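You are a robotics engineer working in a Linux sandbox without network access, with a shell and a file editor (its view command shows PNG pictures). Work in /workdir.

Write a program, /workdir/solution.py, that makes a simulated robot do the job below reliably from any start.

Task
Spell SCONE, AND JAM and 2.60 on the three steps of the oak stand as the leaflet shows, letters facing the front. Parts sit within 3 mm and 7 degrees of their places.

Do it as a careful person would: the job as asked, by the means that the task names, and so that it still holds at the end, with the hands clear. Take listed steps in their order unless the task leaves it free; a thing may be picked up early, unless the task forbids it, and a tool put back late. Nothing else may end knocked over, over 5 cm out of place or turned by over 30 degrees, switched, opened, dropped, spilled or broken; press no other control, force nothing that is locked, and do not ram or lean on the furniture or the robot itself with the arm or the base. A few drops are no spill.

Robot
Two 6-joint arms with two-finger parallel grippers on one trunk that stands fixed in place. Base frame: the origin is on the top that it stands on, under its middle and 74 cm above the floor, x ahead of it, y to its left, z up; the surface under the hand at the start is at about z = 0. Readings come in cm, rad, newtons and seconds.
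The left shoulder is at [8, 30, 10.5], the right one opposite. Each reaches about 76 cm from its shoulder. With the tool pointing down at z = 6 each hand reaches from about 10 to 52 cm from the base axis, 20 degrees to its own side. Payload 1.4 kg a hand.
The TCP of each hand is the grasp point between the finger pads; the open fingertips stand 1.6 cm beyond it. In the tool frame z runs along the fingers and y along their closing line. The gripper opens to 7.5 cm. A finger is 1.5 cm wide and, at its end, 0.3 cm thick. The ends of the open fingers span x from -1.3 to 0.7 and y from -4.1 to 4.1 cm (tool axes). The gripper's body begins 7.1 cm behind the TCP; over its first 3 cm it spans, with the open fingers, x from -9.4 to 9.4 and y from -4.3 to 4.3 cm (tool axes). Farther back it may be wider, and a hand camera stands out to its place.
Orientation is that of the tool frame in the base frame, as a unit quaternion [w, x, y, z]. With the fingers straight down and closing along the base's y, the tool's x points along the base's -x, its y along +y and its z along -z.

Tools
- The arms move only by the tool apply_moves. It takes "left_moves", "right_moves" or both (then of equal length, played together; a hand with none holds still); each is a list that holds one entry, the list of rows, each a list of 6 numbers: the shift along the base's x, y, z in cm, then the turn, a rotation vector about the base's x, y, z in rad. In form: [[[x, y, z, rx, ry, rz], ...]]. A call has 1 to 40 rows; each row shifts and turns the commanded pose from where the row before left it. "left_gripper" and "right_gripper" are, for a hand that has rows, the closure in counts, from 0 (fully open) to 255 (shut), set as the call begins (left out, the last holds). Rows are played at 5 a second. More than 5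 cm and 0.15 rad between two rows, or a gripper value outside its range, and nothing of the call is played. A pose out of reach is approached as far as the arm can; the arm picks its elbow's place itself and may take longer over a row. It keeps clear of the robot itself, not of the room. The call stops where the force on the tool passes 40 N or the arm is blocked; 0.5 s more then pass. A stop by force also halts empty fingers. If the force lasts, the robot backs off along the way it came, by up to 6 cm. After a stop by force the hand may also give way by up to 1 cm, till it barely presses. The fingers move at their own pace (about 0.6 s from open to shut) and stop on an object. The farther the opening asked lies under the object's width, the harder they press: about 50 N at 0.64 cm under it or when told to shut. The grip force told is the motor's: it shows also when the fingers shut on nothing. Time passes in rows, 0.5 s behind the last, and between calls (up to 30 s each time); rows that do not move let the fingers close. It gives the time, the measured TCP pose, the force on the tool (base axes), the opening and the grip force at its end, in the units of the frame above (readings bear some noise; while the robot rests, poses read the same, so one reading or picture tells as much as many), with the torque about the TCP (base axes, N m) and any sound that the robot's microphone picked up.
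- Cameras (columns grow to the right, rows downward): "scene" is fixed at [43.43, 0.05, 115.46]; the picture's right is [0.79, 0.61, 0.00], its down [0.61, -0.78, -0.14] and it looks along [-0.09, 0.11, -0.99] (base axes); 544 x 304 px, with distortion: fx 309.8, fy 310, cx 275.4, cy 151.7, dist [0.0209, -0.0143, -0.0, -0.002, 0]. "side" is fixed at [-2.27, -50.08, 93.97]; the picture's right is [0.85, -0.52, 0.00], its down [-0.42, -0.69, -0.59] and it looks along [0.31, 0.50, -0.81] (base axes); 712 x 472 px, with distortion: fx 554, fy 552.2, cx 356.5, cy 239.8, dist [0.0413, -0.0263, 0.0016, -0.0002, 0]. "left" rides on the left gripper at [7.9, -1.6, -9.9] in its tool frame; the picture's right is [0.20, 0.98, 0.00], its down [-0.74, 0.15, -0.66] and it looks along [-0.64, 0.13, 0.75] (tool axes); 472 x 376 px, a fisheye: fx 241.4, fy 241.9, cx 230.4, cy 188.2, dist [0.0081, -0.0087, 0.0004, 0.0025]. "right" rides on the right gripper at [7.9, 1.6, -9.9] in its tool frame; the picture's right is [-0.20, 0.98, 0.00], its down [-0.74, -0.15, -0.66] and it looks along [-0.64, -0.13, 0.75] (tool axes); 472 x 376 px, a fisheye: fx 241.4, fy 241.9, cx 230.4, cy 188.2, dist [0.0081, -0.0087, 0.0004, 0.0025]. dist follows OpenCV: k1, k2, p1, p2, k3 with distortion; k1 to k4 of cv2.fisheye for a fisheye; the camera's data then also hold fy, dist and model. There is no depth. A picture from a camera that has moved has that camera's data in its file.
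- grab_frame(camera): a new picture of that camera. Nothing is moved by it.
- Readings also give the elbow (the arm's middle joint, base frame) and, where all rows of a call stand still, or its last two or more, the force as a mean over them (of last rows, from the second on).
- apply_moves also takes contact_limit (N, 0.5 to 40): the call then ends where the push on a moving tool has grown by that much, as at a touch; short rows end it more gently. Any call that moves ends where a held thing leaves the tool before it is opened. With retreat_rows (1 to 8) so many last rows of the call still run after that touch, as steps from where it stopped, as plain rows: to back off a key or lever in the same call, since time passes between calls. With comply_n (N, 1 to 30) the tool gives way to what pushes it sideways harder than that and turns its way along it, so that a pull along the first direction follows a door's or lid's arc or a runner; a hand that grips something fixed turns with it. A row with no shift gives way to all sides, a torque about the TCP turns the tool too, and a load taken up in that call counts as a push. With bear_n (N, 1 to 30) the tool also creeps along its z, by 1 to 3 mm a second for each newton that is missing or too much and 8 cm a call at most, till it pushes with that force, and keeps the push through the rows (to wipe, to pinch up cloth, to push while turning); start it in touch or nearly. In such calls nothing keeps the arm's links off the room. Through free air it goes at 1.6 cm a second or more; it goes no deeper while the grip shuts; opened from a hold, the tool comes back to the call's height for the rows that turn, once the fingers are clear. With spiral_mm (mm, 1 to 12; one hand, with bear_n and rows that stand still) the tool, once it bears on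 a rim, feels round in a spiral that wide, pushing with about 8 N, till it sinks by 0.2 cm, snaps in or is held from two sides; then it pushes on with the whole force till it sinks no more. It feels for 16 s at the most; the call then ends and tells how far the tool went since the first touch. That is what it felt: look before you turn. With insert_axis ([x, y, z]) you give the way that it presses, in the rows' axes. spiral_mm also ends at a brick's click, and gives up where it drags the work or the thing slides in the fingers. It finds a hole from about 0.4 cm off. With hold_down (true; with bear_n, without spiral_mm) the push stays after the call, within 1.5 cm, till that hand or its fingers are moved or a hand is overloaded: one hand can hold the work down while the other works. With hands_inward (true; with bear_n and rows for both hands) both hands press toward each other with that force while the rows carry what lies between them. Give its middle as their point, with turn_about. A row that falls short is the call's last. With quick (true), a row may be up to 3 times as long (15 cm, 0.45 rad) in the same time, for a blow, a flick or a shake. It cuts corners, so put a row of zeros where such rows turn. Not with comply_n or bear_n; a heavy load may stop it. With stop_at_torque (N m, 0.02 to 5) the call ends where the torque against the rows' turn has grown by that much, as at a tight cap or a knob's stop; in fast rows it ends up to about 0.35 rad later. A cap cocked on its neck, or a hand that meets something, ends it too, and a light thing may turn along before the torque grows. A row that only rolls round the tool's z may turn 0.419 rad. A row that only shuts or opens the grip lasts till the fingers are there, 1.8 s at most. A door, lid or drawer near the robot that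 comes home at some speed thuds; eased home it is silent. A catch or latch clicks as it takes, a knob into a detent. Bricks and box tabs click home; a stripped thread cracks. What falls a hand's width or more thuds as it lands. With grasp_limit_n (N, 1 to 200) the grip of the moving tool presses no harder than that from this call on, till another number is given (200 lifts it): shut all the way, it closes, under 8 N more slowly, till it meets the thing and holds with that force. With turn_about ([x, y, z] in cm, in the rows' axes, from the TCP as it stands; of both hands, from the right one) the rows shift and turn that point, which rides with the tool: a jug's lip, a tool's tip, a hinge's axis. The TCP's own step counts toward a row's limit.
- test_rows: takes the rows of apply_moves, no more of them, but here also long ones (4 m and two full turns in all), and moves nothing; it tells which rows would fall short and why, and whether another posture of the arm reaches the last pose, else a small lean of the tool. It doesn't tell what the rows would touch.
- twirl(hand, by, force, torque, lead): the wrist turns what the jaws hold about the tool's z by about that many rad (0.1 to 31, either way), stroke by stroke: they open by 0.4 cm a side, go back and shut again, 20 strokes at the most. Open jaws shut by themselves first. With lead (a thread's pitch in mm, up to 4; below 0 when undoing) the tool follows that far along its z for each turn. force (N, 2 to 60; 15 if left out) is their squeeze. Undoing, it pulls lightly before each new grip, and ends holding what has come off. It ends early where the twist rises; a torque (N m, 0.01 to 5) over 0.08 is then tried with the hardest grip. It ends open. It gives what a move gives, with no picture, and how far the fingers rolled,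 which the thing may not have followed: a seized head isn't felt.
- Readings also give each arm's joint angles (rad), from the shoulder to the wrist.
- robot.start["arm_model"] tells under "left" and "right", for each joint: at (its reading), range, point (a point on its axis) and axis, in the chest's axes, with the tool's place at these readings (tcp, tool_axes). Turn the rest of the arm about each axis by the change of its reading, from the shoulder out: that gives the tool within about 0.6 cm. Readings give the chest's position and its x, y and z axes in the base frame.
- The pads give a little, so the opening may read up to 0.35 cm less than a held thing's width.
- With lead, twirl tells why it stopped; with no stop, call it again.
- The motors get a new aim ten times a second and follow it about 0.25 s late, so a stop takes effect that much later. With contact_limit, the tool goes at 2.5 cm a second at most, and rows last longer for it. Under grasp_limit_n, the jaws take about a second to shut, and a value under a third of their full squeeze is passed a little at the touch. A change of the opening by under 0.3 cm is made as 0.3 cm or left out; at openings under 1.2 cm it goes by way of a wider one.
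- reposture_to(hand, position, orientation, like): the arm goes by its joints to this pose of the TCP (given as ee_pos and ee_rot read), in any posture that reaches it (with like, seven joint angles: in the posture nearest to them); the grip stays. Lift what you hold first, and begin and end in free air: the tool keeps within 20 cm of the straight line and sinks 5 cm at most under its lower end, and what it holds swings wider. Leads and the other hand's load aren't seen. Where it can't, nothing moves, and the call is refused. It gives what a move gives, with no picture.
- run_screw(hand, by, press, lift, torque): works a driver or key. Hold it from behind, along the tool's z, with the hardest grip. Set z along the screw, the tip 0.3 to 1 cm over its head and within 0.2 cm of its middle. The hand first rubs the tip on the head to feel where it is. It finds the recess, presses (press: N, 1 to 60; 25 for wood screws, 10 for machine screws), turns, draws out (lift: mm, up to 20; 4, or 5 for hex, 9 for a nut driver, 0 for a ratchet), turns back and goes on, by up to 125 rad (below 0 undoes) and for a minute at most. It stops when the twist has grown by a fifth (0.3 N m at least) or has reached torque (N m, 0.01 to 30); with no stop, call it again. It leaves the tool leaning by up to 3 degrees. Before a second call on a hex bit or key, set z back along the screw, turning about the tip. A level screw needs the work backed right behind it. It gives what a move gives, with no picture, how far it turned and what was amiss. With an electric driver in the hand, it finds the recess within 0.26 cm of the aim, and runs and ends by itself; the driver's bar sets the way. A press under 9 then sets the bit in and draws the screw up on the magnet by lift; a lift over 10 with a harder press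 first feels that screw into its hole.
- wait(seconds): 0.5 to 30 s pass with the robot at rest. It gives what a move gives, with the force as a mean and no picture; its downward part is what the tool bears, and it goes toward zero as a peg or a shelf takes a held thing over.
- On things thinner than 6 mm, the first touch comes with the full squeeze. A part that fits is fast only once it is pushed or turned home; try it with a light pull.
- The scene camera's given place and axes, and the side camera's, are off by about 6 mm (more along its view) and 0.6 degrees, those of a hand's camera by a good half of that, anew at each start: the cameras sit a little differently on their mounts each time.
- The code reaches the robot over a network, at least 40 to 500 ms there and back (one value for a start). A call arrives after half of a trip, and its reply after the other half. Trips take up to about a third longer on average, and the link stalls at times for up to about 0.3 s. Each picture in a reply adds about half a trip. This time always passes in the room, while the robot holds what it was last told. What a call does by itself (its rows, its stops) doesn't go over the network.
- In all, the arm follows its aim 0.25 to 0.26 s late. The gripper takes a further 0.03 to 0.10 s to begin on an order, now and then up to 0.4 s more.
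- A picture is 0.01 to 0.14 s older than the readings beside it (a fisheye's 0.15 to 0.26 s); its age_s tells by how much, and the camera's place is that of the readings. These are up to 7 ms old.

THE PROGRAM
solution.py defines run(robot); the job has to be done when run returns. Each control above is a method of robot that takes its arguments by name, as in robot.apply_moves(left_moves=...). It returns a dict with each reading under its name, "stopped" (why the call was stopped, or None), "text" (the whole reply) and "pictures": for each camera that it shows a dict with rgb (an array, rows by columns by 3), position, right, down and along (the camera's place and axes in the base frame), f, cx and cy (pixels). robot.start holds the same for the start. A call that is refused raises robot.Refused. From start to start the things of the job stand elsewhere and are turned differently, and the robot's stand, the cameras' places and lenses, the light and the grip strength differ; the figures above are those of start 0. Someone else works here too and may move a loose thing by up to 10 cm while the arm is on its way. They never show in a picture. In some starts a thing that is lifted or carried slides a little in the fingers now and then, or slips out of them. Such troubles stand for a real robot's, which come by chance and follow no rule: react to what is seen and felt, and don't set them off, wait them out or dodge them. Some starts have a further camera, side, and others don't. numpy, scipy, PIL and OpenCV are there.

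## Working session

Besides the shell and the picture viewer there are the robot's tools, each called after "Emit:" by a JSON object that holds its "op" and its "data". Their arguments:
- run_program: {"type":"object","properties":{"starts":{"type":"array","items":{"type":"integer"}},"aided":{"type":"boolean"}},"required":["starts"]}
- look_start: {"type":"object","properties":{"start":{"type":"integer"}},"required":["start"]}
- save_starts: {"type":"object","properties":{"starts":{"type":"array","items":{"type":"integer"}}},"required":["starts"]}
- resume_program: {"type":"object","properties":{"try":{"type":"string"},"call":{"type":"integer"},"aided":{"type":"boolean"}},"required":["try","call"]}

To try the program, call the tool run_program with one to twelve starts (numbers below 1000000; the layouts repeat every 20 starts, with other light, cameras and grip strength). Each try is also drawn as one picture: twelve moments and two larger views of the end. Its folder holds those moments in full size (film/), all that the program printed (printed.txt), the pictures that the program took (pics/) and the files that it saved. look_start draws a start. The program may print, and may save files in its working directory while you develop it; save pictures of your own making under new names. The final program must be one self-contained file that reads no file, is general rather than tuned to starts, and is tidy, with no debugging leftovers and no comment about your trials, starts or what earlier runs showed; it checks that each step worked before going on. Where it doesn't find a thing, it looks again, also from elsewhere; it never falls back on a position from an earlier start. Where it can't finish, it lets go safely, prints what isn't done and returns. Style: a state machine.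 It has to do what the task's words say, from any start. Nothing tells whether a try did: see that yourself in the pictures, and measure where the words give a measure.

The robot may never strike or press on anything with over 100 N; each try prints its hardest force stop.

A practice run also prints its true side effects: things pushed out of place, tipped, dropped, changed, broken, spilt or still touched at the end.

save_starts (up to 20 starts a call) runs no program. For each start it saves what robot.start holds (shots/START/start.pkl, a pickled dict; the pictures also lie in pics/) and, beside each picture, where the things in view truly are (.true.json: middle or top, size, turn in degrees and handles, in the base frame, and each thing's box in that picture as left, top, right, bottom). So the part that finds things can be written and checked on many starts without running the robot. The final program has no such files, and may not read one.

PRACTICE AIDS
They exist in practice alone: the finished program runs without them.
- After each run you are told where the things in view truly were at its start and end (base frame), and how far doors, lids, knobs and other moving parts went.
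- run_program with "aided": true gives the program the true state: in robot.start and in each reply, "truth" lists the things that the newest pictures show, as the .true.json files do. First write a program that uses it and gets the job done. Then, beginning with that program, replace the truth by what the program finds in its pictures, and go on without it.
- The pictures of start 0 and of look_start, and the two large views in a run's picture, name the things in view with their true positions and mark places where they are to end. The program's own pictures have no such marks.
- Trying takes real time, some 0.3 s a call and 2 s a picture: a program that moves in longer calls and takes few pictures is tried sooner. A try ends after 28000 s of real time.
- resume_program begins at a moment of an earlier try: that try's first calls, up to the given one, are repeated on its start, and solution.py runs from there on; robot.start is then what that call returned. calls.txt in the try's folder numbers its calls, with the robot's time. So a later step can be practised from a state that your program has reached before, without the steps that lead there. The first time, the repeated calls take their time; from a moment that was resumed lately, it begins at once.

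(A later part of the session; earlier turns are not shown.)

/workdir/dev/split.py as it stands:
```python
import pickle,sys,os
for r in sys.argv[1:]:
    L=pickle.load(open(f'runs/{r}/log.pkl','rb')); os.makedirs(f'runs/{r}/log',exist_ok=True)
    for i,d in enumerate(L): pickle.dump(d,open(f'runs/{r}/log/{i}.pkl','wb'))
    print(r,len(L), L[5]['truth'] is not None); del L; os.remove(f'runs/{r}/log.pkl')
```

Emit:
{"op": "run_program", "data": {"starts": [204,207,210,213,214,215,217,219], "aided": false}}

```text
start 204: the program ran to its end; ended at 511 s after 251 calls; force stops 0; side effects: none; picture: runs/021_start204/film.png
truly, at the start (base frame, cm): oak letter stand middle [33.2, 4.9, 10.8], turned -91.0 degrees; letter a tile middle [45.0, 39.8, 3.8], turned -91.0 degrees; letter a tile middle [44.9, 33.6, 3.8], turned -91.0 degrees; letter c tile middle [44.7, 27.4, 3.8], turned -91.0 degrees; letter d tile middle [36.5, 40.0, 3.8], turned -91.0 degrees; letter e tile middle [36.4, 33.8, 3.8], turned -91.0 degrees; letter j tile middle [36.2, 27.6, 3.8], turned -91.0 degrees; letter m tile middle [28.0, 40.2, 3.8], turned -91.0 degrees; letter n tile middle [27.9, 34.0, 3.8], turned -91.0 degrees; letter n tile middle [27.7, 27.8, 3.8], turned -91.0 degrees; letter o tile middle [43.6, -18.2, 3.8], turned -91.0 degrees; letter s tile middle [43.3, -30.6, 3.8], turned -91.0 degrees; figure nought tile middle [34.9, -24.2, 3.8], turned -91.0 degrees; figure two tile middle [34.8, -30.4, 3.8], turned -91.0 degrees; figure six tile middle [26.3, -30.2, 3.8], turned -91.0 degrees; letter r tile middle [43.4, -24.4, 3.8], turned -91.0 degrees
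truly, at the end (base frame, cm): oak letter stand middle [33.2, 4.9, 10.8], turned -91.0 degrees; letter a tile middle [33.0, 16.2, 8.8], turned -91.0 degrees; letter a tile middle [32.5, -2.7, 8.8], turned -91.0 degrees; letter c tile middle [38.0, 8.6, 12.6], turned -91.0 degrees; letter d tile middle [32.8, 8.7, 8.8], turned -91.0 degrees; letter e tile middle [37.7, -2.9, 12.6], turned -92.0 degrees; letter j tile middle [32.5, 1.1, 8.8], turned -92.0 degrees; letter m tile middle [32.4, -6.5, 8.8], turned -91.0 degrees; letter n tile middle [37.8, 1.0, 12.6], turned -92.0 degrees; letter n tile middle [32.9, 12.5, 8.8], turned -91.0 degrees; letter o tile middle [37.9, 4.8, 12.6], turned -91.0 degrees; letter s tile middle [38.1, 12.4, 12.6], turned -91.0 degrees; figure nought tile middle [27.4, 1.2, 5.0], turned -91.0 degrees; figure two tile middle [27.5, 8.8, 5.0], turned -92.0 degrees; figure six tile middle [27.4, 5.0, 5.0], turned -91.0 degrees; figure five tile middle [26.5, -24.0, 3.8], turned -91.0 degrees
real 637

start 207: the program ran to its end; ended at 1268 s after 517 calls; force stops 0; side effects: none; picture: runs/021_start207/film.png
truly, at the start (base frame, cm): oak letter stand middle [34.9, -2.8, 10.8], turned -164.0 degrees; letter a tile middle [45.0, 35.2, 3.8], turned -90.0 degrees; letter a tile middle [45.0, 29.0, 3.8], turned -90.0 degrees; letter c tile middle [45.0, 22.8, 3.8], turned -90.0 degrees; letter d tile middle [36.5, 35.2, 3.8], turned -90.0 degrees; letter e tile middle [36.5, 29.0, 3.8], turned -90.0 degrees; letter j tile middle [36.5, 22.8, 3.8], turned -90.0 degrees; letter m tile middle [28.0, 35.2, 3.8], turned -90.0 degrees; letter n tile middle [28.0, 29.0, 3.8], turned -90.0 degrees; letter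 n tile middle [28.0, 22.8, 3.8], turned -90.0 degrees; letter o tile middle [45.0, -22.8, 3.8], turned -90.0 degrees; letter s tile middle [45.0, -35.2, 3.8], turned -90.0 degrees; figure nought tile middle [36.5, -29.0, 3.8], turned -90.0 degrees; figure two tile middle [36.5, -35.2, 3.8], turned -90.0 degrees; figure six tile middle [28.0, -35.2, 3.8], turned -90.0 degrees; letter r tile middle [45.0, -29.0, 3.8], turned -90.0 degrees
truly, at the end (base frame, cm): oak letter stand middle [34.2, -3.0, 10.8], turned -165.0 degrees; letter a tile middle [45.2, 0.5, 8.8], turned -165.0 degrees; letter a tile middle [26.8, -4.5, 8.8], turned -164.0 degrees; letter c tile middle [29.4, -47.6, 1.6], turned 119.0 degrees; letter d tile middle [37.8, -1.5, 8.8], turned -165.0 degrees; letter e tile middle [28.2, -9.4, 12.6], turned -165.0 degrees; letter j tile middle [30.5, -3.5, 8.8], turned -165.0 degrees; letter m tile middle [23.2, -5.5, 8.8], turned -165.0 degrees; letter n tile middle [41.4, -0.5, 8.8], turned -165.0 degrees; letter n tile middle [31.9, -8.5, 12.6], turned -165.0 degrees; letter o tile middle [35.5, -7.5, 12.6], turned -165.0 degrees; letter s tile middle [42.8, -5.5, 12.6], turned -165.0 degrees; figure nought tile middle [29.1, 1.5, 5.0], turned -165.0 degrees; figure two tile middle [36.3, 3.6, 5.0], turned -165.0 degrees; figure six tile middle [32.7, 2.5, 5.0], turned -165.0 degrees; figure five tile middle [26.9, -29.1, 3.8], turned -91.0 degrees
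Setback in carry: the hand was stopped: stopped in row 7 (left hand): the held thing left the tool; the commanded pose is now the measured one
DOUBT
Setback in search: a tile C can't be found
Setback in carry: the hand was stopped: stopped in row 13 (left hand): the held thing left the tool; the commanded pose is now the measured one
Setback in set_down: the hand was stopped: stopped in row 12 (right hand): the held thing left the tool; the commanded pose is now the measured one
Setback in carry: the hand was stopped: stopped in row 23 (right hand): the held thing left the tool; the commanded pose is now the measured one
Not done: the C of the top step isn't in its place.
real 1583

start 210: the program ran to its end; ended at 1188 s after 476 calls; force stops 8, the hardest at 50 N; side effects: none; picture: runs/021_start210/film.png
truly, at the start (base frame, cm): oak letter stand middle [34.6, 3.3, 10.8], turned -177.0 degrees; letter a tile middle [45.0, 45.2, 3.8], turned -90.0 degrees; letter a tile middle [45.0, 39.0, 3.8], turned -90.0 degrees; letter c tile middle [45.0, 32.8, 3.8], turned -90.0 degrees; letter d tile middle [36.5, 45.2, 3.8], turned -90.0 degrees; letter e tile middle [36.5, 39.0, 3.8], turned -90.0 degrees; letter j tile middle [36.5, 32.8, 3.8], turned -90.0 degrees; letter m tile middle [28.0, 45.2, 3.8], turned -90.0 degrees; letter n tile middle [28.0, 39.0, 3.8], turned -90.0 degrees; letter n tile middle [28.0, 32.8, 3.8], turned -90.0 degrees; letter o tile middle [45.0, -12.8, 3.8], turned -90.0 degrees; letter s tile middle [45.0, -25.2, 3.8], turned -90.0 degrees; figure nought tile middle [36.5, -19.0, 3.8], turned -90.0 degrees; figure two tile middle [36.5, -25.2, 3.8], turned -90.0 degrees; figure six tile middle [28.0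, -25.2, 3.8], turned -90.0 degrees; letter r tile middle [45.0, -19.0, 3.8], turned -90.0 degrees
truly, at the end (base frame, cm): oak letter stand middle [34.6, 3.3, 10.8], turned -177.0 degrees; letter a tile middle [46.0, 4.4, 8.8], turned -177.0 degrees; letter a tile middle [27.0, 3.4, 8.8], turned -177.0 degrees; letter c tile middle [38.7, -1.2, 12.6], turned -177.0 degrees; letter d tile middle [38.4, 4.0, 8.8], turned -178.0 degrees; letter e tile middle [26.8, 8.7, 5.0], turned -177.0 degrees; letter j tile middle [30.8, 3.7, 8.8], turned -177.0 degrees; letter m tile middle [23.2, 3.3, 8.8], turned -177.0 degrees; letter n tile middle [31.0, -1.6, 12.6], turned -177.0 degrees; letter n tile middle [42.2, 4.2, 8.8], turned -177.0 degrees; letter o tile middle [34.8, -1.4, 12.6], turned -177.0 degrees; letter s tile middle [42.5, -1.0, 12.6], turned -177.0 degrees; figure nought tile middle [30.6, 8.9, 5.0], turned -177.0 degrees; figure two tile middle [38.1, 9.2, 5.0], turned -177.0 degrees; figure six tile middle [34.4, 9.0, 5.0], turned -177.0 degrees; figure five tile middle [28.0, -19.0, 3.8], turned -90.0 degrees
Setback in carry: the hand was stopped: stopped in row 18 (left hand): the held thing left the tool; the commanded pose is now the measured one
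DOUBT
Setback in search: a tile E can't be found
Setback in insert: the hand was stopped: stopped in row 7 (right hand): the force on the tool passed its limit at 46 N (the readings are from after the stop); the commanded pose is now the measured one
Setback in insert: the hand was stopped: stopped in row 6 (right hand): the force on the tool passed its limit at 41 N (the readings are from after the stop); the commanded pose is now the measured one
Setback in insert: the hand was stopped: stopped in row 6 (right hand): the force on the tool passed its limit at 50 N (the readings are from after the stop); the commanded pose is now the measured one
Setback in carry: the hand has fallen short
Setback in carry: the hand has fallen short
DOUBT
Setback in gather: the hand was stopped: stopped in row 5 (left hand): the force on the tool passed its limit at 47 N (the readings are from after the stop); the commanded pose is now the measured one
Setback in gather: the hand was stopped: stopped in row 6 (left hand): the force on the tool passed its limit at 44 N (the readings are from after the stop); the commanded pose is now the measured one
Setback in gather: the hand was stopped: stopped in row 3 (left hand): the force on the tool passed its limit at 50 N (the readings are from after the stop); the commanded pose is now the measured one
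Setback in gather: the hand was stopped: stopped in row 9 (left hand): the force on the tool passed its limit at 48 N (the readings are from after the stop); the commanded pose is now the measured one
Setback in choose: no hand can get at the tile E
Setback in gather: the fingers missed the tile
Setback in gather: the hand was stopped: stopped in row 2 (left hand): the force on the tool passed its limit at 44 N (the readings are from after the stop); the commanded pose is now the measured one
Setback in choose: no hand can get at the tile 0
Not done: the E of the top step isn't in its place.
Not done: the 0 of the bottom step isn't in its place.
real 1548

start 213: the program ran to its end; ended at 970 s after 420 calls; force stops 0; side effects: none; picture: runs/021_start213/film.png
truly, at the start (base frame, cm): oak letter stand middle [34.0, 0.0, 10.8], turned -90.0 degrees; letter a tile middle [45.0, 35.2, 3.8], turned -90.0 degrees; letter a tile middle [45.0, 29.0, 3.8], turned -90.0 degrees; letter c tile middle [45.0, 22.8, 3.8], turned -90.0 degrees; letter d tile middle [36.5, 35.2, 3.8], turned -90.0 degrees; letter e tile middle [36.5, 29.0, 3.8], turned -90.0 degrees; letter j tile middle [36.5, 22.8, 3.8], turned -90.0 degrees; letter m tile middle [28.0, 35.2, 3.8], turned -90.0 degrees; letter n tile middle [28.0, 29.0, 3.8], turned -90.0 degrees; letter n tile middle [28.0, 22.8, 3.8], turned -90.0 degrees; letter o tile middle [45.0, -22.8, 3.8], turned -90.0 degrees; letter s tile middle [45.0, -35.2, 3.8], turned -90.0 degrees; figure nought tile middle [36.5, -29.0, 3.8], turned -90.0 degrees; figure two tile middle [36.5, -35.2, 3.8], turned -90.0 degrees; figure six tile middle [28.0, -35.2, 3.8], turned -90.0 degrees; letter r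 tile middle [45.0, -29.0, 3.8], turned -90.0 degrees
truly, at the end (base frame, cm): oak letter stand middle [34.0, 0.0, 10.8], turned -90.0 degrees; letter a tile middle [33.5, 11.4, 8.8], turned -90.0 degrees; letter a tile middle [33.5, -7.6, 8.8], turned -90.0 degrees; letter c tile middle [38.7, 3.8, 12.6], turned -90.0 degrees; letter d tile middle [33.5, 3.8, 8.8], turned -90.0 degrees; letter e tile middle [38.7, -7.6, 12.6], turned -90.0 degrees; letter j tile middle [33.5, -3.8, 8.8], turned -90.0 degrees; letter m tile middle [33.4, -11.4, 8.8], turned -90.0 degrees; letter n tile middle [38.7, -3.8, 12.6], turned -90.0 degrees; letter n tile middle [33.5, 7.6, 8.8], turned -90.0 degrees; letter o tile middle [38.7, 0.0, 12.6], turned -90.0 degrees; letter s tile middle [38.7, 7.6, 12.6], turned -90.0 degrees; figure nought tile middle [28.3, -3.8, 5.0], turned -90.0 degrees; figure two tile middle [28.2, 3.8, 5.0], turned -90.0 degrees; figure six tile middle [28.3, 0.0, 5.0], turned -90.0 degrees; figure five tile middle [28.0, -29.0, 3.8], turned -90.0 degrees
Setback in carry: the hand was stopped: stopped in row 9 (left hand): the held thing left the tool; the commanded pose is now the measured one
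Setback in carry: the hand was stopped: stopped in row 13 (left hand): the held thing left the tool; the commanded pose is now the measured one
DOUBT
Setback in gather: the tile isn't where it was
real 1231

start 214: the program ran to its end; ended at 588 s after 274 calls; force stops 0; side effects: none; picture: runs/021_start214/film.png
truly, at the start (base frame, cm): oak letter stand middle [32.3, 1.0, 10.8], turned -56.0 degrees; letter a tile middle [44.6, 36.0, 3.8], turned -90.0 degrees; letter a tile middle [44.6, 29.8, 3.8], turned -90.0 degrees; letter c tile middle [44.6, 23.6, 3.8], turned -90.0 degrees; letter d tile middle [36.1, 36.0, 3.8], turned -90.0 degrees; letter e tile middle [36.1, 29.8, 3.8], turned -90.0 degrees; letter j tile middle [36.1, 23.6, 3.8], turned -90.0 degrees; letter m tile middle [27.6, 36.0, 3.8], turned -90.0 degrees; letter n tile middle [27.6, 29.8, 3.8], turned -90.0 degrees; letter n tile middle [27.6, 23.6, 3.8], turned -90.0 degrees; letter o tile middle [44.7, -22.0, 3.8], turned -90.0 degrees; letter s tile middle [44.7, -34.4, 3.8], turned -90.0 degrees; figure nought tile middle [36.2, -28.2, 3.8], turned -90.0 degrees; figure two tile middle [36.2, -34.4, 3.8], turned -90.0 degrees; figure six tile middle [27.7, -34.4, 3.8], turned -90.0 degrees; letter r tile middle [44.7, -28.2, 3.8], turned -90.0 degrees
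truly, at the end (base frame, cm): oak letter stand middle [32.3, 1.0, 10.8], turned -56.0 degrees; letter a tile middle [25.5, 10.2, 8.8], turned -57.0 degrees; letter a tile middle [36.2, -5.5, 8.8], turned -56.0 degrees; letter c tile middle [34.1, 6.8, 12.6], turned -56.0 degrees; letter d tile middle [29.7, 3.9, 8.8], turned -56.0 degrees; letter e tile middle [40.5, -2.6, 12.6], turned -56.0 degrees; letter j tile middle [34.0, -2.4, 8.8], turned -56.0 degrees; letter m tile middle [38.3, -8.7, 8.8], turned -56.0 degrees; letter n tile middle [38.3, 0.5, 12.6], turned -56.0 degrees; letter n tile middle [27.7, 7.0, 8.8], turned -56.0 degrees; letter o tile middle [36.2, 3.7, 12.6], turned -56.0 degrees; letter s tile middle [32.0, 9.9, 12.6], turned -56.0 degrees; figure nought tile middle [29.7, -5.3, 5.0], turned -56.0 degrees; figure two tile middle [25.4, 0.9, 5.0], turned -56.0 degrees; figure six tile middle [27.6, -2.2, 5.0], turned -56.0 degrees; figure five tile middle [27.7, -28.2, 3.8], turned -90.0 degrees
DOUBT
DOUBT
real 748

start 215: the program ran to its end; ended at 513 s after 237 calls; force stops 0; side effects: none; picture: runs/021_start215/film.png
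truly, at the start (base frame, cm): oak letter stand middle [34.0, -5.0, 10.8], turned -90.0 degrees; letter a tile middle [45.0, 30.2, 3.8], turned -90.0 degrees; letter a tile middle [45.0, 24.0, 3.8], turned -90.0 degrees; letter c tile middle [45.0, 17.8, 3.8], turned -90.0 degrees; letter d tile middle [36.5, 30.2, 3.8], turned -90.0 degrees; letter e tile middle [36.5, 24.0, 3.8], turned -90.0 degrees; letter j tile middle [36.5, 17.8, 3.8], turned -90.0 degrees; letter m tile middle [28.0, 30.2, 3.8], turned -90.0 degrees; letter n tile middle [28.0, 24.0, 3.8], turned -90.0 degrees; letter n tile middle [28.0, 17.8, 3.8], turned -90.0 degrees; letter o tile middle [45.0, -27.8, 3.8], turned -90.0 degrees; letter s tile middle [45.0, -40.2, 3.8], turned -90.0 degrees; figure nought tile middle [36.5, -34.0, 3.8], turned -90.0 degrees; figure two tile middle [36.5, -40.2, 3.8], turned -90.0 degrees; figure six tile middle [28.0, -40.2, 3.8], turned -90.0 degrees; letter t tile middle [36.5, -27.8, 3.8], turned -90.0 degrees
truly, at the end (base frame, cm): oak letter stand middle [34.0, -5.0, 10.8], turned -90.0 degrees; letter a tile middle [33.5, 6.4, 8.8], turned -90.0 degrees; letter a tile middle [33.5, -12.6, 8.8], turned -90.0 degrees; letter c tile middle [38.7, -1.2, 12.6], turned -90.0 degrees; letter d tile middle [33.5, -1.2, 8.8], turned -90.0 degrees; letter e tile middle [38.7, -12.6, 12.6], turned -90.0 degrees; letter j tile middle [33.5, -8.8, 8.8], turned -90.0 degrees; letter m tile middle [33.5, -16.4, 8.8], turned -90.0 degrees; letter n tile middle [33.5, 2.6, 8.8], turned -90.0 degrees; letter n tile middle [38.7, -8.8, 12.6], turned -90.0 degrees; letter o tile middle [38.7, -5.0, 12.6], turned -90.0 degrees; letter s tile middle [38.7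, 2.6, 12.6], turned -90.0 degrees; figure nought tile middle [28.3, -8.8, 5.0], turned -90.0 degrees; figure two tile middle [28.2, -1.2, 5.0], turned -90.0 degrees; figure six tile middle [28.2, -5.0, 5.0], turned -90.0 degrees; figure five tile middle [28.0, -34.0, 3.8], turned -90.0 degrees
real 625

start 217: the program ran to its end; ended at 604 s after 281 calls; force stops 0; side effects: none; picture: runs/021_start217/film.png
truly, at the start (base frame, cm): oak letter stand middle [35.3, 2.9, 10.8], turned -168.0 degrees; letter a tile middle [44.7, 30.6, 3.8], turned -90.0 degrees; letter a tile middle [44.7, 24.4, 3.8], turned -90.0 degrees; letter c tile middle [44.8, 18.2, 3.8], turned -90.0 degrees; letter d tile middle [36.2, 30.6, 3.8], turned -90.0 degrees; letter e tile middle [36.2, 24.4, 3.8], turned -90.0 degrees; letter j tile middle [36.3, 18.2, 3.8], turned -90.0 degrees; letter m tile middle [27.7, 30.5, 3.8], turned -90.0 degrees; letter n tile middle [27.7, 24.3, 3.8], turned -90.0 degrees; letter n tile middle [27.8, 18.1, 3.8], turned -90.0 degrees; letter o tile middle [45.0, -27.4, 3.8], turned -90.0 degrees; letter s tile middle [45.0, -39.8, 3.8], turned -90.0 degrees; figure nought tile middle [36.5, -33.6, 3.8], turned -90.0 degrees; figure two tile middle [36.5, -39.8, 3.8], turned -90.0 degrees; figure six tile middle [28.0, -39.9, 3.8], turned -90.0 degrees; letter t tile middle [36.5, -27.4, 3.8], turned -90.0 degrees
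truly, at the end (base frame, cm): oak letter stand middle [35.3, 2.9, 10.8], turned -168.0 degrees; letter a tile middle [46.3, 5.8, 8.8], turned -168.0 degrees; letter a tile middle [27.7, 1.8, 8.8], turned -169.0 degrees; letter c tile middle [40.0, -0.9, 12.6], turned -168.0 degrees; letter d tile middle [38.9, 4.2, 8.8], turned -168.0 degrees; letter e tile middle [28.9, -3.3, 12.6], turned -168.0 degrees; letter j tile middle [31.5, 2.6, 8.8], turned -168.0 degrees; letter m tile middle [24.0, 1.1, 8.8], turned -168.0 degrees; letter n tile middle [32.5, -2.5, 12.6], turned -168.0 degrees; letter n tile middle [42.6, 5.0, 8.8], turned -168.0 degrees; letter o tile middle [36.3, -1.7, 12.6], turned -168.0 degrees; letter s tile middle [43.7, -0.1, 12.6], turned -168.0 degrees; figure nought tile middle [30.4, 7.7, 5.0], turned -168.0 degrees; figure two tile middle [37.8, 9.3, 5.0], turned -168.0 degrees; figure six tile middle [34.1, 8.5, 5.0], turned -168.0 degrees; figure five tile middle [28.0, -33.7, 3.8], turned -90.0 degrees
Setback in carry: the stand isn't where it was
real 763

start 219: the program ran to its end; ended at 507 s after 247 calls; force stops 0; side effects: none; picture: runs/021_start219/film.png
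truly, at the start (base frame, cm): oak letter stand middle [33.6, 0.4, 10.8], turned -90.0 degrees; letter a tile middle [44.8, 35.5, 3.8], turned -90.0 degrees; letter a tile middle [44.7, 29.3, 3.8], turned -90.0 degrees; letter c tile middle [44.7, 23.1, 3.8], turned -90.0 degrees; letter d tile middle [36.3, 35.6, 3.8], turned -90.0 degrees; letter e tile middle [36.2, 29.4, 3.8], turned -90.0 degrees; letter j tile middle [36.2, 23.2, 3.8], turned -90.0 degrees; letter m tile middle [27.8, 35.6, 3.8], turned -90.0 degrees; letter n tile middle [27.7, 29.4, 3.8], turned -90.0 degrees; letter n tile middle [27.7, 23.2, 3.8], turned -90.0 degrees; letter o tile middle [44.4, -22.5, 3.8], turned -90.0 degrees; letter s tile middle [44.3, -34.9, 3.8], turned -90.0 degrees; figure nought tile middle [35.8, -28.6, 3.8], turned -90.0 degrees; figure two tile middle [35.8, -34.8, 3.8], turned -90.0 degrees; figure six tile middle [27.3, -34.8, 3.8], turned -90.0 degrees; letter r tile middle [44.3, -28.7, 3.8], turned -90.0 degrees
truly, at the end (base frame, cm): oak letter stand middle [33.6, 0.4, 10.8], turned -90.0 degrees; letter a tile middle [33.1, 11.8, 8.8], turned -91.0 degrees; letter a tile middle [33.0, -7.2, 8.8], turned -92.0 degrees; letter c tile middle [38.3, 4.2, 12.6], turned -90.0 degrees; letter d tile middle [33.1, 4.2, 8.8], turned -91.0 degrees; letter e tile middle [38.2, -7.3, 12.6], turned -90.0 degrees; letter j tile middle [33.0, -3.4, 8.8], turned -90.0 degrees; letter m tile middle [32.9, -11.0, 8.8], turned -90.0 degrees; letter n tile middle [38.2, -3.4, 12.6], turned -91.0 degrees; letter n tile middle [33.1, 8.0, 8.8], turned -91.0 degrees; letter o tile middle [38.3, 0.3, 12.6], turned -90.0 degrees; letter s tile middle [38.3, 7.9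, 12.6], turned -90.0 degrees; figure nought tile middle [27.8, -3.4, 5.0], turned -90.0 degrees; figure two tile middle [27.8, 4.2, 5.0], turned -90.0 degrees; figure six tile middle [27.8, 0.4, 5.0], turned -90.0 degrees; figure five tile middle [27.3, -28.6, 3.8], turned -90.0 degrees
real 630
```

```bash
cd /workdir; for s in 207 210 213; do python3 dev/split.py 021_start$s >/dev/null; done; grep -nE "^(=====|setback|FOUND|DOUBT|STATE (search|regroup|locate|gather|set_down|reroute)|   examine|   SLID)" runs/021_start207/notes.txt | cut -c1-200 | head -80
```

```text
3:STATE locate
45:===== S cost 1.09 side -1 width 0.8 tilt 25 ('board', array([35.2,  8.5,  1. ]), array([0., 0., 1.]), False) ('stand', array([-7.6,  4.7,  8.8]), array([0., 0., 1.]), False)
99:===== C cost 5.83 side 1 width 0.8 tilt 5 ('board', array([-22.8,   8.5,   1. ]), array([0., 0., 1.]), False) ('stand', array([ 0. , -5.7,  1.2]), array([0., 0., 1.]), False)
123:setback: the hand was stopped: stopped in row 7 (left hand): the held thing left the tool; the commanded pose is now the measured one
124:STATE regroup
129:STATE search
136:   examine [46.694 15.021  2.125]
156:FOUND C None [-16.66   10.046   1.4  ] [-0. -1. -0.]
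158:===== C cost 20.65 side 1 width 5.6 tilt 10 ('board', array([-14.699,   8.048,   1.4  ]), array([-0., -1., -0.]), False) ('board', array([-15. , -22.8,   0.4]), array([ 0., -1.,  0.]), False)
159:STATE gather
184:STATE set_down
206:===== C cost 13.51 side -1 width 5.6 tilt 50 ('board', array([-15. , -22.8,   0.4]), array([ 0., -1.,  0.]), False) ('board', array([48.9  , -3.575,  1.6  ]), array([1., 0., 0.]), False)
210:STATE gather
233:STATE set_down
254:===== C cost 8.49 side -1 width 0.8 tilt 50 ('board', array([48.9  , -3.575,  1.6  ]), array([1., 0., 0.]), False) ('board', array([35.2,  8.5,  1. ]), array([0., 0., 1.]), False)
255:STATE gather
286:   SLID True
316:DOUBT
318:STATE search
319:   examine [ 45.698 -35.532   3.8  ]
473:setback: a tile C can't be found
474:STATE regroup
476:===== O cost 0.71 side -1 width 0.8 tilt 15 ('board', array([22.8,  8.5,  1. ]), array([0., 0., 1.]), False) ('stand', array([0. , 4.7, 8.8]), array([0., 0., 1.]), False)
522:===== N cost 2.08 side -1 width 0.8 tilt 35 ('board', array([-22.8,  -8.5,   1. ]), array([0., 0., 1.]), False) ('stand', array([3.8, 4.7, 8.8]), array([0., 0., 1.]), False)
568:===== E cost 5.64 side 1 width 0.8 tilt 5 ('board', array([-29.,   0.,   1.]), array([0., 0., 1.]), False) ('stand', array([ 0. , -5.7,  1.2]), array([0., 0., 1.]), False)
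617:===== E cost 0.64 side -1 width 0.8 tilt 15 ('stand', array([ 0. , -5.7,  1.2]), array([0., 0., 1.]), False) ('stand', array([7.6, 4.7, 8.8]), array([0., 0., 1.]), False)
666:===== A cost 0.62 side 1 width 0.8 tilt 25 ('board', array([-35.2,   8.5,   1. ]), array([0., 0., 1.]), False) ('stand', array([-11.4,  -0.5,   5. ]), array([0., 0., 1.]), False)
715:===== N cost 0.42 side 1 width 0.8 tilt 20 ('board', array([-29. ,  -8.5,   1. ]), array([0., 0., 1.]), False) ('stand', array([-7.6, -0.5,  5. ]), array([0., 0., 1.]), False)
761:===== D cost 0.37 side 1 width 0.8 tilt 15 ('board', array([-35.2,   0. ,   1. ]), array([0., 0., 1.]), False) ('stand', array([-3.8, -0.5,  5. ]), array([0., 0., 1.]), False)
807:===== J cost 0.24 side 1 width 0.8 tilt 10 ('board', array([-22.8,   0. ,   1. ]), array([0., 0., 1.]), False) ('stand', array([ 3.8, -0.5,  5. ]), array([0., 0., 1.]), False)
828:setback: the hand was stopped: stopped in row 13 (left hand): the held thing left the tool; the commanded pose is now the measured one
829:STATE regroup
834:STATE search
841:   examine [33.945  0.196  7.017]
861:FOUND J None [-0.513 -3.534  6.53 ] [ 0.007 -0.215  0.977]
863:===== J cost 1.69 side -1 width 0.8 tilt 16 ('board', array([-1.085, -3.722,  3.796]), array([ 0.007, -0.215,  0.977]), False) ('stand', array([ 3.8, -0.5,  5. ]), array([0., 0., 1.]), False)
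867:STATE gather
921:===== A cost 0.20 side 1 width 0.8 tilt 10 ('board', array([-29. ,   8.5,   1. ]), array([0., 0., 1.]), False) ('stand', array([ 7.6, -0.5,  5. ]), array([0., 0., 1.]), False)
970:===== M cost 0.20 side 1 width 0.8 tilt 10 ('board', array([-35.2,  -8.5,   1. ]), array([0., 0., 1.]), False) ('stand', array([11.4, -0.5,  5. ]), array([0., 0., 1.]), False)
1016:===== 2 cost 0.11 side -1 width 0.8 tilt 15 ('board', array([35.2,  0. ,  1. ]), array([0., 0., 1.]), False) ('stand', array([-3.8, -5.7,  1.2]), array([0., 0., 1.]), False)
1065:===== 6 cost 0.03 side -1 width 0.8 tilt 10 ('board', array([35.2, -8.5,  1. ]), array([0., 0., 1.]), False) ('stand', array([ 0. , -5.7,  1.2]), array([0., 0., 1.]), False)
1111:===== 0 cost 0.03 side -1 width 0.8 tilt 10 ('board', array([29.,  0.,  1.]), array([0., 0., 1.]), False) ('stand', array([ 3.8, -5.7,  1.2]), array([0., 0., 1.]), False)
1158:STATE search
1176:   examine [ 22.726 -10.828   9.674]
1220:   examine [ 48.084 -33.803   1.77 ]
1252:FOUND None None [34.113  8.799  3.824] [0.983 0.181 0.   ]
1254:===== C cost 11.72 side -1 width 0.8 tilt 10 ('board', array([36.871,  8.316,  3.824]), array([0.983, 0.181, 0.   ]), False) ('board', array([46.1  , -3.575,  1.6  ]), array([1., 0., 0.]), False)
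1255:STATE gather
1278:STATE set_down
1281:setback: the hand was stopped: stopped in row 12 (right hand): the held thing left the tool; the commanded pose is now the measured one
1282:STATE regroup
1286:STATE search
1292:   examine [ 40.293 -38.434   1.98 ]
1311:FOUND None None [38.222  3.371  1.4  ] [ 0.  1. -0.]
1313:===== C cost 18.83 side -1 width 5.6 tilt 50 ('board', array([40.999,  3.727,  1.4  ]), array([ 0.,  1., -0.]), False) ('board', array([45.075, -7.4  ,  1.6  ]), array([1., 0., 0.]), False)
1314:STATE gather
1337:STATE set_down
1371:FOUND C None [47.5 -6.   1.6] [1. 0. 0.]
1373:===== C cost 11.52 side -1 width 5.6 tilt 0 ('board', array([45.075, -7.4  ,  1.6  ]), array([1., 0., 0.]), False) ('board', array([46.1  , -3.575,  1.6  ]), array([1., 0., 0.]), False)
1374:STATE gather
1397:STATE set_down
1416:===== C cost 6.52 side -1 width 0.8 tilt 40 ('board', array([46.1  , -3.575,  1.6  ]), array([1., 0., 0.]), False) ('board', array([22.8,  8.5,  1. ]), array([0., 0., 1.]), False)
1417:STATE gather
1446:setback: the hand was stopped: stopped in row 23 (right hand): the held thing left the tool; the commanded pose is now the measured one
1447:STATE regroup
1452:STATE search
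1459:   examine [ 46.945 -30.155   2.02 ]
1491:FOUND None None [29.16   9.597  3.769] [0.999 0.053 0.001]
1493:===== C cost 11.55 side -1 width 5.6 tilt 7 ('board', array([26.361,  9.548,  3.767]), array([0.999, 0.053, 0.001]), False) ('board', array([46.1  , -3.575,  1.6  ]), array([1., 0., 0.]), False)
1494:STATE gather
1517:STATE set_down
1542:FOUND C None [47.5 -6.   1.6] [-1. -0.  0.]
```

View /workdir/runs/021_start207/film.png

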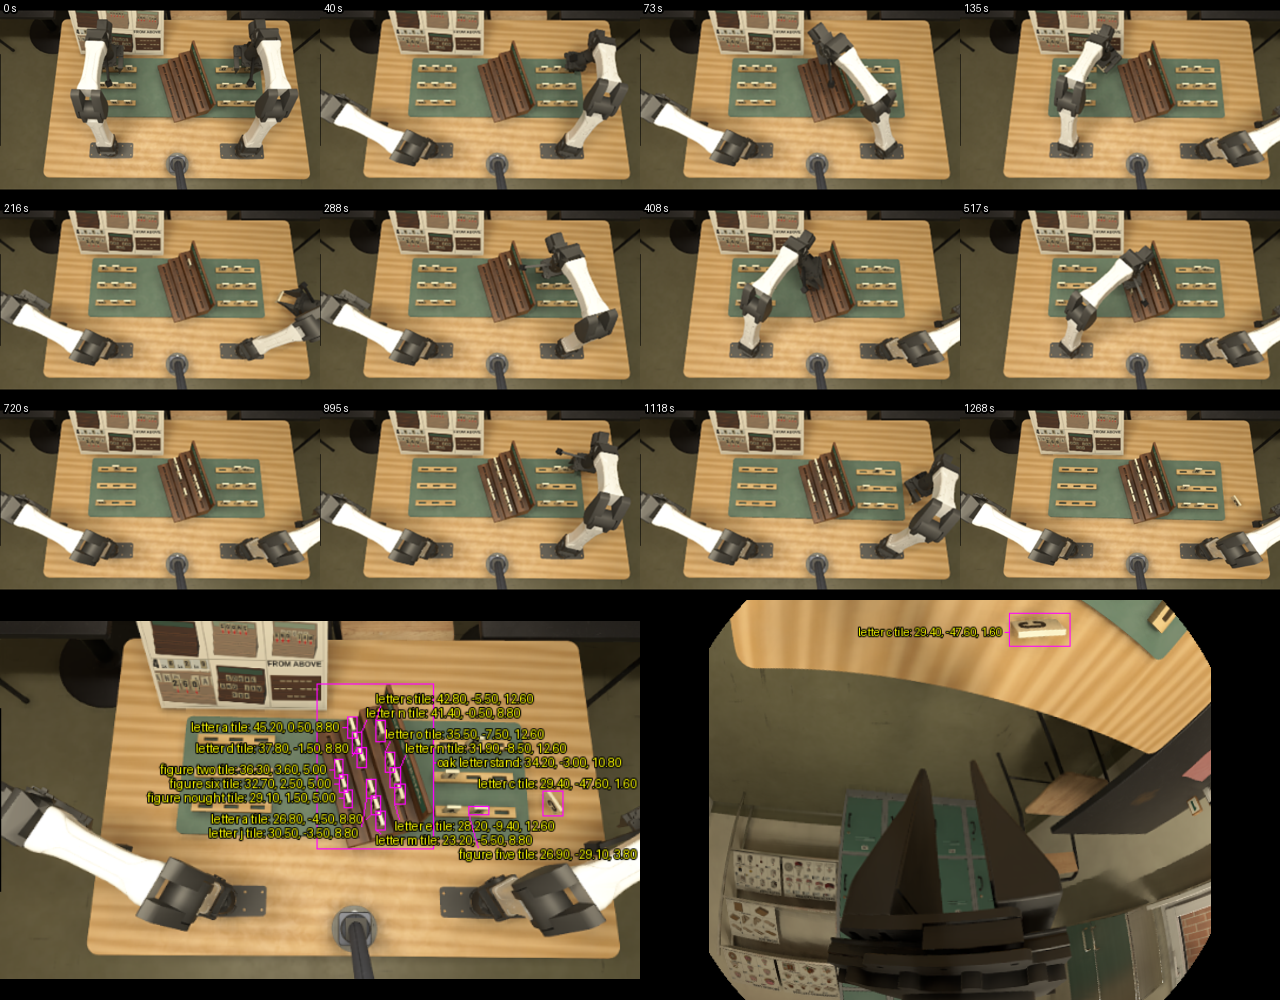

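```bash
cd /workdir; sed -n 254,345p runs/021_start207/notes.txt | grep -vE "^   (arrival|path)" | cut -c1-190
```

```text
===== C cost 8.49 side -1 width 0.8 tilt 50 ('board', array([48.9  , -3.575,  1.6  ]), array([1., 0., 0.]), False) ('board', array([35.2,  8.5,  1. ]), array([0., 0., 1.]), False)
STATE gather
  > 35 rows t=235.3 gap=1.82 F=[-0.9  0.5  0.3] {'right_gripper': 193}  [ 28.717 -46.48    7.098]
   board n=252 share=0.52 blur=8.2 [-0.016  0.003  0.002  0.248 -0.096 -0.158]
  [pic 29 glance]
   tile n=128 67 66 [-0.004 -0.005  0.002 -0.009  0.005 -0.031]
  > 6 rows t=237.7 gap=1.82 F=[-0.4 -0.6  0.9]   [ 28.912 -46.538   4.932]
   board n=221 share=0.57 blur=4.8 [-0.001  0.002 -0.001  0.105 -0.12   0.018]
  [pic 30 glance]
   tile n=127 73 74 [ 0.    -0.     0.008  0.021  0.013  0.057]
  > 9 rows t=240.8 gap=1.82 F=[-0.2  0.2  0.4]   [ 28.944 -46.59    2.211]
  > 5 rows t=242.5 gap=1.82 F=[-0.1  0.2  0.3]   [ 29.033 -46.465   1.681]
   off [0.002 0.002 0.005 0.029 0.048 0.007] [-0.1  0.2  0.3]
  > 3 rows t=244.0 gap=0.8 F=[ 0.1  0.3 -1.5] {'right_gripper': 255}  [ 29.033 -46.475   1.681]
   board n=91 share=0.51 blur=4.5 [-0.006  0.012 -0.025 -0.363 -0.396 -0.076]
  [pic 31 glance]
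   held [-0.     0.009  0.     0.088 -0.     0.485]
  > 9 rows t=247.1 gap=0.8 F=[ 0.2  0.3 -0.4]   [ 29.688 -46.153   5.7  ]
STATE carry
   lean [0.087] [0.793]
  > 22 rows t=252.2 gap=0.8 F=[ 0.5 -1.   0.2]   [ 45.178 -35.583   9.909]
   board n=533 share=0.73 blur=4.7 [ 0.006  0.004  0.005 -0.176  0.153  0.105]
  [pic 32 board]
   tile n=34 13 21 26 [-0.    -0.002  0.    -0.01   0.    -0.588] [-0.001  0.131 -0.001 -0.118  0.026 -0.502]
   SLID True
   lean [0.087] [0.191]
STATE insert
  > 7 rows t=254.9 gap=0.8 F=[-0.4 -0.7  0.4]   [ 45.163 -35.655   8.011]
   board n=490 share=0.74 blur=2.2 [ 0.002  0.001 -0.001 -0.019 -0.006 -0.031]
  [pic 33 board]
   tile n=71 45 46 46 [-0.    0.01 -0.   -0.    0.02 -0.03] [-0.     0.011 -0.     0.     0.019 -0.032]
   MISS [0.034 0.068 0.647] (0, 0)
  > 9 rows t=257.9 gap=0.8 F=[ 0.7 -1.1  4.3]   [ 45.169 -35.375   7.094]
   DOWN [-0.227 -0.1   -0.315] [ 0.7 -1.1  4.3]
  > 9 rows t=260.4 gap=0.8 F=[ 0.4 -0.5 -0.7]   [ 45.215 -35.506   7.846]
   board n=492 share=0.73 blur=1.3 [ 0.    -0.001 -0.001  0.005 -0.044  0.045]
  [pic 34 board]
   tile n=71 46 46 48 [-0.     0.009 -0.002  0.001  0.005 -0.171] [ 0.    -0.007 -0.002  0.018  0.001 -0.194]
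   MISS [-0.14   0.068  0.399] (0, 0)
  > 9 rows t=263.5 gap=0.8 F=[0.1 0.7 1.7]   [ 45.165 -35.552   7.071]
   DOWN [ 0.012 -0.079 -0.338] [0.1 0.7 1.7]
STATE release
  > 4 rows t=265.0 gap=0.8 F=[-1.  -1.2  6.5]   [ 45.241 -35.427   6.978]
   SEAT [-0.184  0.021 -0.436] [-1.  -1.2  6.5]
  > 4 rows t=267.2 gap=1.39 F=[-0.5 -0.9  0.7] {'right_gripper': 207}  [ 45.158 -35.405   7.046]
  > 8 rows t=269.5 gap=1.39 F=[-0.1 -0.2 -0.3]   [ 45.141 -35.57    9.347]
   board n=543 share=0.72 blur=2.0 [-0.    -0.     0.002 -0.007  0.04   0.03 ]
  [pic 35 board]
   tile n=71 31 53 [-0.032 -0.114 -0.006  0.116  0.057 -0.024]
DOUBT
STATE choose
STATE search
   examine [ 45.698 -35.532   3.8  ]
  > 9 rows t=272.6 gap=2.3 F=[0.1 0.1 0.3] {'right_gripper': 176}  [ 42.141 -39.735  11.77 ]
   board n=443 share=0.74 blur=3.8 [-0.001 -0.003 -0.003  0.102 -0.15  -0.067]
  [pic 36 glance]
  > 12 rows t=276.4 gap=2.3 F=[ 0.4 -0.8  0.8] {'right_gripper': 176}  [ 43.053 -32.774  15.02 ]
   board n=278 share=0.72 blur=5.1 [ 0.002  0.001  0.003  0.008  0.048 -0.107]
  [pic 37 glance]
  > 12 rows t=280.3 gap=2.3 F=[ 1.6 -0.3  0.2] {'right_gripper': 176}  [ 42.978 -39.395  12.344]
   board n=193 share=0.76 blur=5.5 [-0.004 -0.002  0.004  0.005 -0.044 -0.051]
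  [pic 38 glance]
   options [ 0.074 -0.039 -4.113]
   find [0.074] None [ 45.81  -34.697   3.8  ] [-0.996  0.084  0.   ]
  > 13 rows t=287.9 gap=2.3 F=[-0.6 -0.7 -0.7] {'right_gripper': 176}  [ 39.039 -19.258  16.413]
   board n=433 share=0.78 blur=4.2 [ 0.007  0.002 -0.001 -0.027  0.1   -0.151]
  [pic 39 glance]
  > 13 rows t=291.9 gap=2.3 F=[-0.2 -0.3  0.2] {'right_gripper': 176}  [ 26.96  -18.451  25.686]
   stand n=371 share=0.71 blur=4.0 [ 0.004  0.007  0.007 -0.246  0.206 -0.091]
```

```bash
cd /workdir; cat src/d_xloose.py; cat dev/v_pics.py
```

```text
# ---------------------------------------------------------------------------------- loose tiles

def tile_skin(spacing):
    """Points on a tile's six sides about its middle, and their normals times their areas."""
    points, normals = [], []
    for axis, sign in itertools.product(range(3), (-1, 1)):
        counts = np.where(np.arange(3) == axis, 1, np.ceil(TILE_SIZE / spacing))
        grid = np.array(list(itertools.product(*[(np.arange(n) + 0.5) / n - 0.5 for n in counts])))
        normal = sign * np.eye(3)[axis]
        points += list((grid + normal / 2) * TILE_SIZE)
        normals += [normal * TILE_SIZE.prod() / TILE_SIZE[axis] / len(grid)] * len(grid)
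    return np.array(points), np.array(normals)


COARSE_SKIN, FINE_SKIN = tile_skin(0.8), tile_skin(0.3)
# How a tile can lie: on its foot, its long edges, its face and its back.
RESTING = np.array([np.eye(4), *turn("y", np.radians([90, -90])), *turn("x", np.radians([90, -90]))])
COMPASS = turn("z", np.arange(8) * np.pi / 4)[:, :3, 0]
LEVELS = np.array([0, MAT[2], RACK_TOP, *(MAT[2] + z for _, z in STEPS)])
LOOKALIKES = np.array([np.eye(4), *(turn(axis, np.pi) for axis in "xyz")])


# How a tile stands out from the sides and the tops of table, racks, mat and stand: the weights of
# the differences in brightness, redness and blueness, and what they have to add up to.
CONTRASTS = {(0, True): (-1.5, -6.8, 12.5, 2.3), (1, False): (0.1, 0.9, 14.5, 2.3),
             (1, True): (3.3, -3.4, 11.2, 2.7), (2, True): (1.2, 17.9, 2.2, 1.9),
             (3, False): (2.6, -4.0, 2.0, 3.8), (3, True): (0.4, -17.5, -5.9, 1.9)}


def local_colour(colours, mask):
    """The colour that a surface has around each pixel, whatever small things lie on it."""
    small, mask = colours[::4, ::4], mask[::4, ::4]
    usual = overall = np.median(small[mask], 0)
    for tolerance in (0.25, 0.15, 0.1):
        weight = (mask * np.exp(-np.square((small - usual)[..., 1:] / tolerance).sum(2)))[..., None]
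        sums = cv2.GaussianBlur(np.dstack([weight * (small - overall), weight]), (0, 0), 8)
        usual = overall + sums[..., :3] / (sums[..., 3:] + 1e-3)
    return cv2.resize(usual, colours.shape[1::-1])


class View:
    """A hand's picture, and in it what stands out like a tile but isn't any of the known things."""

    def __init__(self, picture, world, in_the_way):
        self.picture, self.world, self.in_the_way = picture, world, in_the_way
        board, stand = world.frame("board"), world.frame("stand")
        self.on_board = inverse(board) @ picture.pose
        solids = [Boxes(TABLE_BOX, board), Boxes(RACK_BOXES, board), Boxes(MAT_BOX, board),
                  Boxes(STAND_BOXES, stand), Boxes(SIGN_BOX, stand), *world.clutter(), *in_the_way]
        self.rays, shape = picture.rays(), picture.image.shape[:2]
        depths = np.array([solid.depth(picture.eye, self.rays) for solid in solids])
        self.depth = depths.min(0).reshape(shape).astype(np.float32)
        points = picture.eye + self.depth[..., None] * self.rays.reshape(*shape, 3)
        level = np.abs(points[..., 2:] - LEVELS).min(2) < 0.05
        lit = picture.shows(np.indices(shape).T[..., ::-1].swapaxes(0, 1))
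        behind = np.where(lit & (self.depth < 45) & (points[..., 0] > 9),
                          depths.argmin(0).reshape(shape), len(solids))

        colours = np.log(picture.image + 3) @ np.float32([[0, 1, 0], [1, -1, -1], [0, 0, 1]])
        likeness, judged = np.ones(shape, np.float32), np.zeros(shape, bool)
        for (solid, top), (*weights, least) in CONTRASTS.items():
            mask = (behind == solid) & (level == top)
            if mask[::4, ::4].sum() > 10:
                difference = colours - local_colour(colours, mask)
                verdict = np.where(difference[..., 0] < -0.9, 0, difference @ weights - least)
                np.minimum(likeness, verdict.clip(-1), out=likeness,
                           where=cv2.dilate(np.uint8(mask), np.ones((3, 3))) > 0)
                judged |= mask
        for operation, size in ((cv2.MORPH_OPEN, 3), (cv2.MORPH_CLOSE, 5)):
            likeness = cv2.morphologyEx(likeness * judged, operation, np.ones((size, size)))
        self.likeness = likeness * judged
        # Over bare wood, a tile's upright sides take on the wood's colour.
        for_sides = np.where((behind < 2) & level, self.likeness.clip(-0.1), self.likeness)
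        self.layers = cv2.merge([*(cv2.GaussianBlur(layer, (0, 0), 1.5)
                                   for layer in (self.likeness, for_sides)), self.depth])

    def refresh(self):
        """Follow what later pictures have told of the board's place."""
        change = self.world.frame("board") @ self.on_board @ inverse(self.picture.pose)
        self.picture.pose = change @ self.picture.pose
        for solid in self.in_the_way:
            solid.into_frame = solid.into_frame @ inverse(change)

    def sees(self, points):
        """Which of the points are in plain sight and near enough."""
        distance, pixels = np.linalg.norm(points - self.picture.eye, axis=1), self.picture.pixels(points)
        depth = self.picture.sample(pixels[None], self.depth)[0]
        return self.picture.shows(pixels) & (distance < np.minimum(depth, 38))

    def glyph_scores(self, pose, place):
        return glyph_scores(self.picture, pose, self.world.solids(place) + self.in_the_way)

    def blobs(self):
        """The places of the patches that are large enough to be a tile's."""
        count, labels = cv2.connectedComponents(
            cv2.morphologyEx(np.uint8(self.likeness > 0.1), cv2.MORPH_OPEN, np.ones((5, 5))))
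        places = []
        for label in range(1, count):
            inside = np.flatnonzero(labels == label)
            depth = np.percentile(self.depth.flat[inside], 30)
            if len(inside) * (depth / self.picture.focal[0]) ** 2 > 1.5:
                places.append(self.picture.eye + (depth - 0.8) * self.rays[inside].mean(0))
        return places

    def cover(self, middles, skin):
        """For tiles at these poses: how much of their area in sight speaks for them."""
        points, normals = apply(middles, skin[0]), skin[1] @ np.swapaxes(middles[:, :3, :3], 1, 2)
        way = self.picture.eye - points
        distance, pixels = np.linalg.norm(way, axis=2), self.picture.pixels(points)
        for_tops, for_sides, depth = np.moveaxis(self.picture.sample(pixels, self.layers), -1, 0)
        likeness = for_sides + (for_tops - for_sides) * (2 * unit(normals)[..., 2]).clip(0, 1)
        area = np.maximum((way * normals).sum(2), 0) * 17 ** 2 / distance ** 3
        area *= self.picture.shows(pixels) & (distance < depth + 0.3)
        return (area * likeness).sum(1)


def resting(orientations, x, y, level):
    """The poses of tiles' middles, so turned, whose lowest corners are at that level."""
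    middles = np.array(orientations)
    middles[..., 0, 3], middles[..., 1, 3] = x, y
    middles[..., 2, 3] = level + np.abs(middles[..., 2, :3]) @ TILE_SIZE / 2
    return middles


def fit_loose_tile(views, place, solids, flush):
    """The pose of a tile's middle near a place that best fills the views' patches, and its merit.

    With `flush`, the tile lies square on a level top; else it may lean in any way.
    """
    def merits(middles, skin):
        points = apply(middles, np.vstack([COARSE_SKIN[0], TILE_POINTS - TILE_MIDDLE[:3, 3]]))
        gaps = distance_to(solids, points, 2.0)
        halves = (points - middles[:, None, :3, 3]) @ COMPASS.T > 0
        unsupported = np.where(halves, gaps[..., None], 2.0).min(1).max(1)
        flaws = np.maximum(unsupported - 0.1, 0) - np.minimum(gaps.min(1), 0)
        return sum(view.cover(middles, skin) - 5 * flaws for view in views)

    def jolts(count, size):
        sizes = np.array([0.25, 0.25, 0.25, 0.6, 0.6, 0.6]) * ((0, 0, 1, 1, 1, 0) if flush else 1)
        return twist(size * sizes * RANDOM.normal(size=(count, 6)) * (RANDOM.random((count, 6)) < 0.7))

    count, levels = 4000, LEVELS[(LEVELS > place[2] - 6.5) & (LEVELS < place[2] + 2) | (LEVELS == 0)]
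    poses = resting(turn("z", RANDOM.uniform(0, 2 * np.pi, count)) @ jolts(count, 1.5)
                    @ RANDOM.choice(RESTING, count), *RANDOM.normal(place[:2], 1.2, (count, 2)).T,
                    RANDOM.choice(levels, count))
    for size in np.geomspace(1.0, 0.04, 16):
        scores = merits(poses, COARSE_SKIN if size > 0.25 else FINE_SKIN)
        poses = poses[np.argsort(-scores)[:int(5 + 150 * size ** 2)]]
        parents = RANDOM.choice(poses, int(150 + 1500 * size))
        children = jolts(len(parents), size)
        children[:, :3, :3] = children[:, :3, :3] @ parents[:, :3, :3]
        children[:, :3, 3] += parents[:, :3, 3]
        poses = np.vstack([poses, children])
    return poses[0], scores.max()


def find_tile(views, place, world):
    """The pose of the unknown tile near a place (None if there is none), and the slot it is in."""
    for view in views:
        view.refresh()
    flush, leaning = (fit_loose_tile(views, place, world.solids(), flush) for flush in (True, False))
    options = [(leaning[1], leaning[0], None), (flush[1] / 0.96, flush[0], None)]
    for slot in itertools.chain(RACK_SLOTS, *STEP_SLOTS):
        middle = world.seat(slot) @ TILE_MIDDLE
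        if slot not in world.tiles and np.linalg.norm(middle[:3, 3] - place) < 5:
            merit = sum(view.cover(middle[None], FINE_SKIN).item() for view in views)
            options.append((merit / 0.88, middle, slot))
    note("   options", np.array([o[0] for o in options]))  # dbg
    _, middle, slot = max(options, key=lambda option: option[0])
    merit = sum(view.cover(middle[None], FINE_SKIN) for view in views)
    note("   find", merit, slot, middle[:3, 3], middle[2, :3])  # dbg
    return (middle if merit > 2 else None), slot


def read_tile(views, spot, world, likely):
    """The glyph on a loose tile and its true pose; if none is read, None and a face-down pose."""
    poses = world.seat(spot) @ TILE_MIDDLE @ LOOKALIKES @ inverse(TILE_MIDDLE)
    readings = [(0.75, None, poses[poses[:, 2, 1].argmax()])]
    for view, pose in itertools.product(views, poses):
        view.refresh()
        scores = view.glyph_scores(pose, spot)
        if scores is not None:
            scores[GLYPHS.index(likely)] += 0.08
            readings.append((scores.max(), GLYPHS[scores.argmax()], pose))
    note("   readings", [(round(float(r[0]), 2), r[1]) for r in readings[1:]])  # dbg
    return max(readings, key=lambda reading: reading[0])[1:]
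import sys; sys.path.insert(0,'dev')
from lib import *
r=sys.argv[1]; ims=[];lab=[]
for i in eval(sys.argv[2]):
    d=one(r,i); p,w=restore(d)
    sp=[moved(TILE_WIRE,w.seat(s)) for s in w.tiles if isinstance(s,Spot)]
    ims.append(overlay(p,[np.vstack(sp)] if sp else [],2,(110,30,360,250),.9)); lab.append(str(i))
sheet(ims,'v/a.png',4,1,lab)
```

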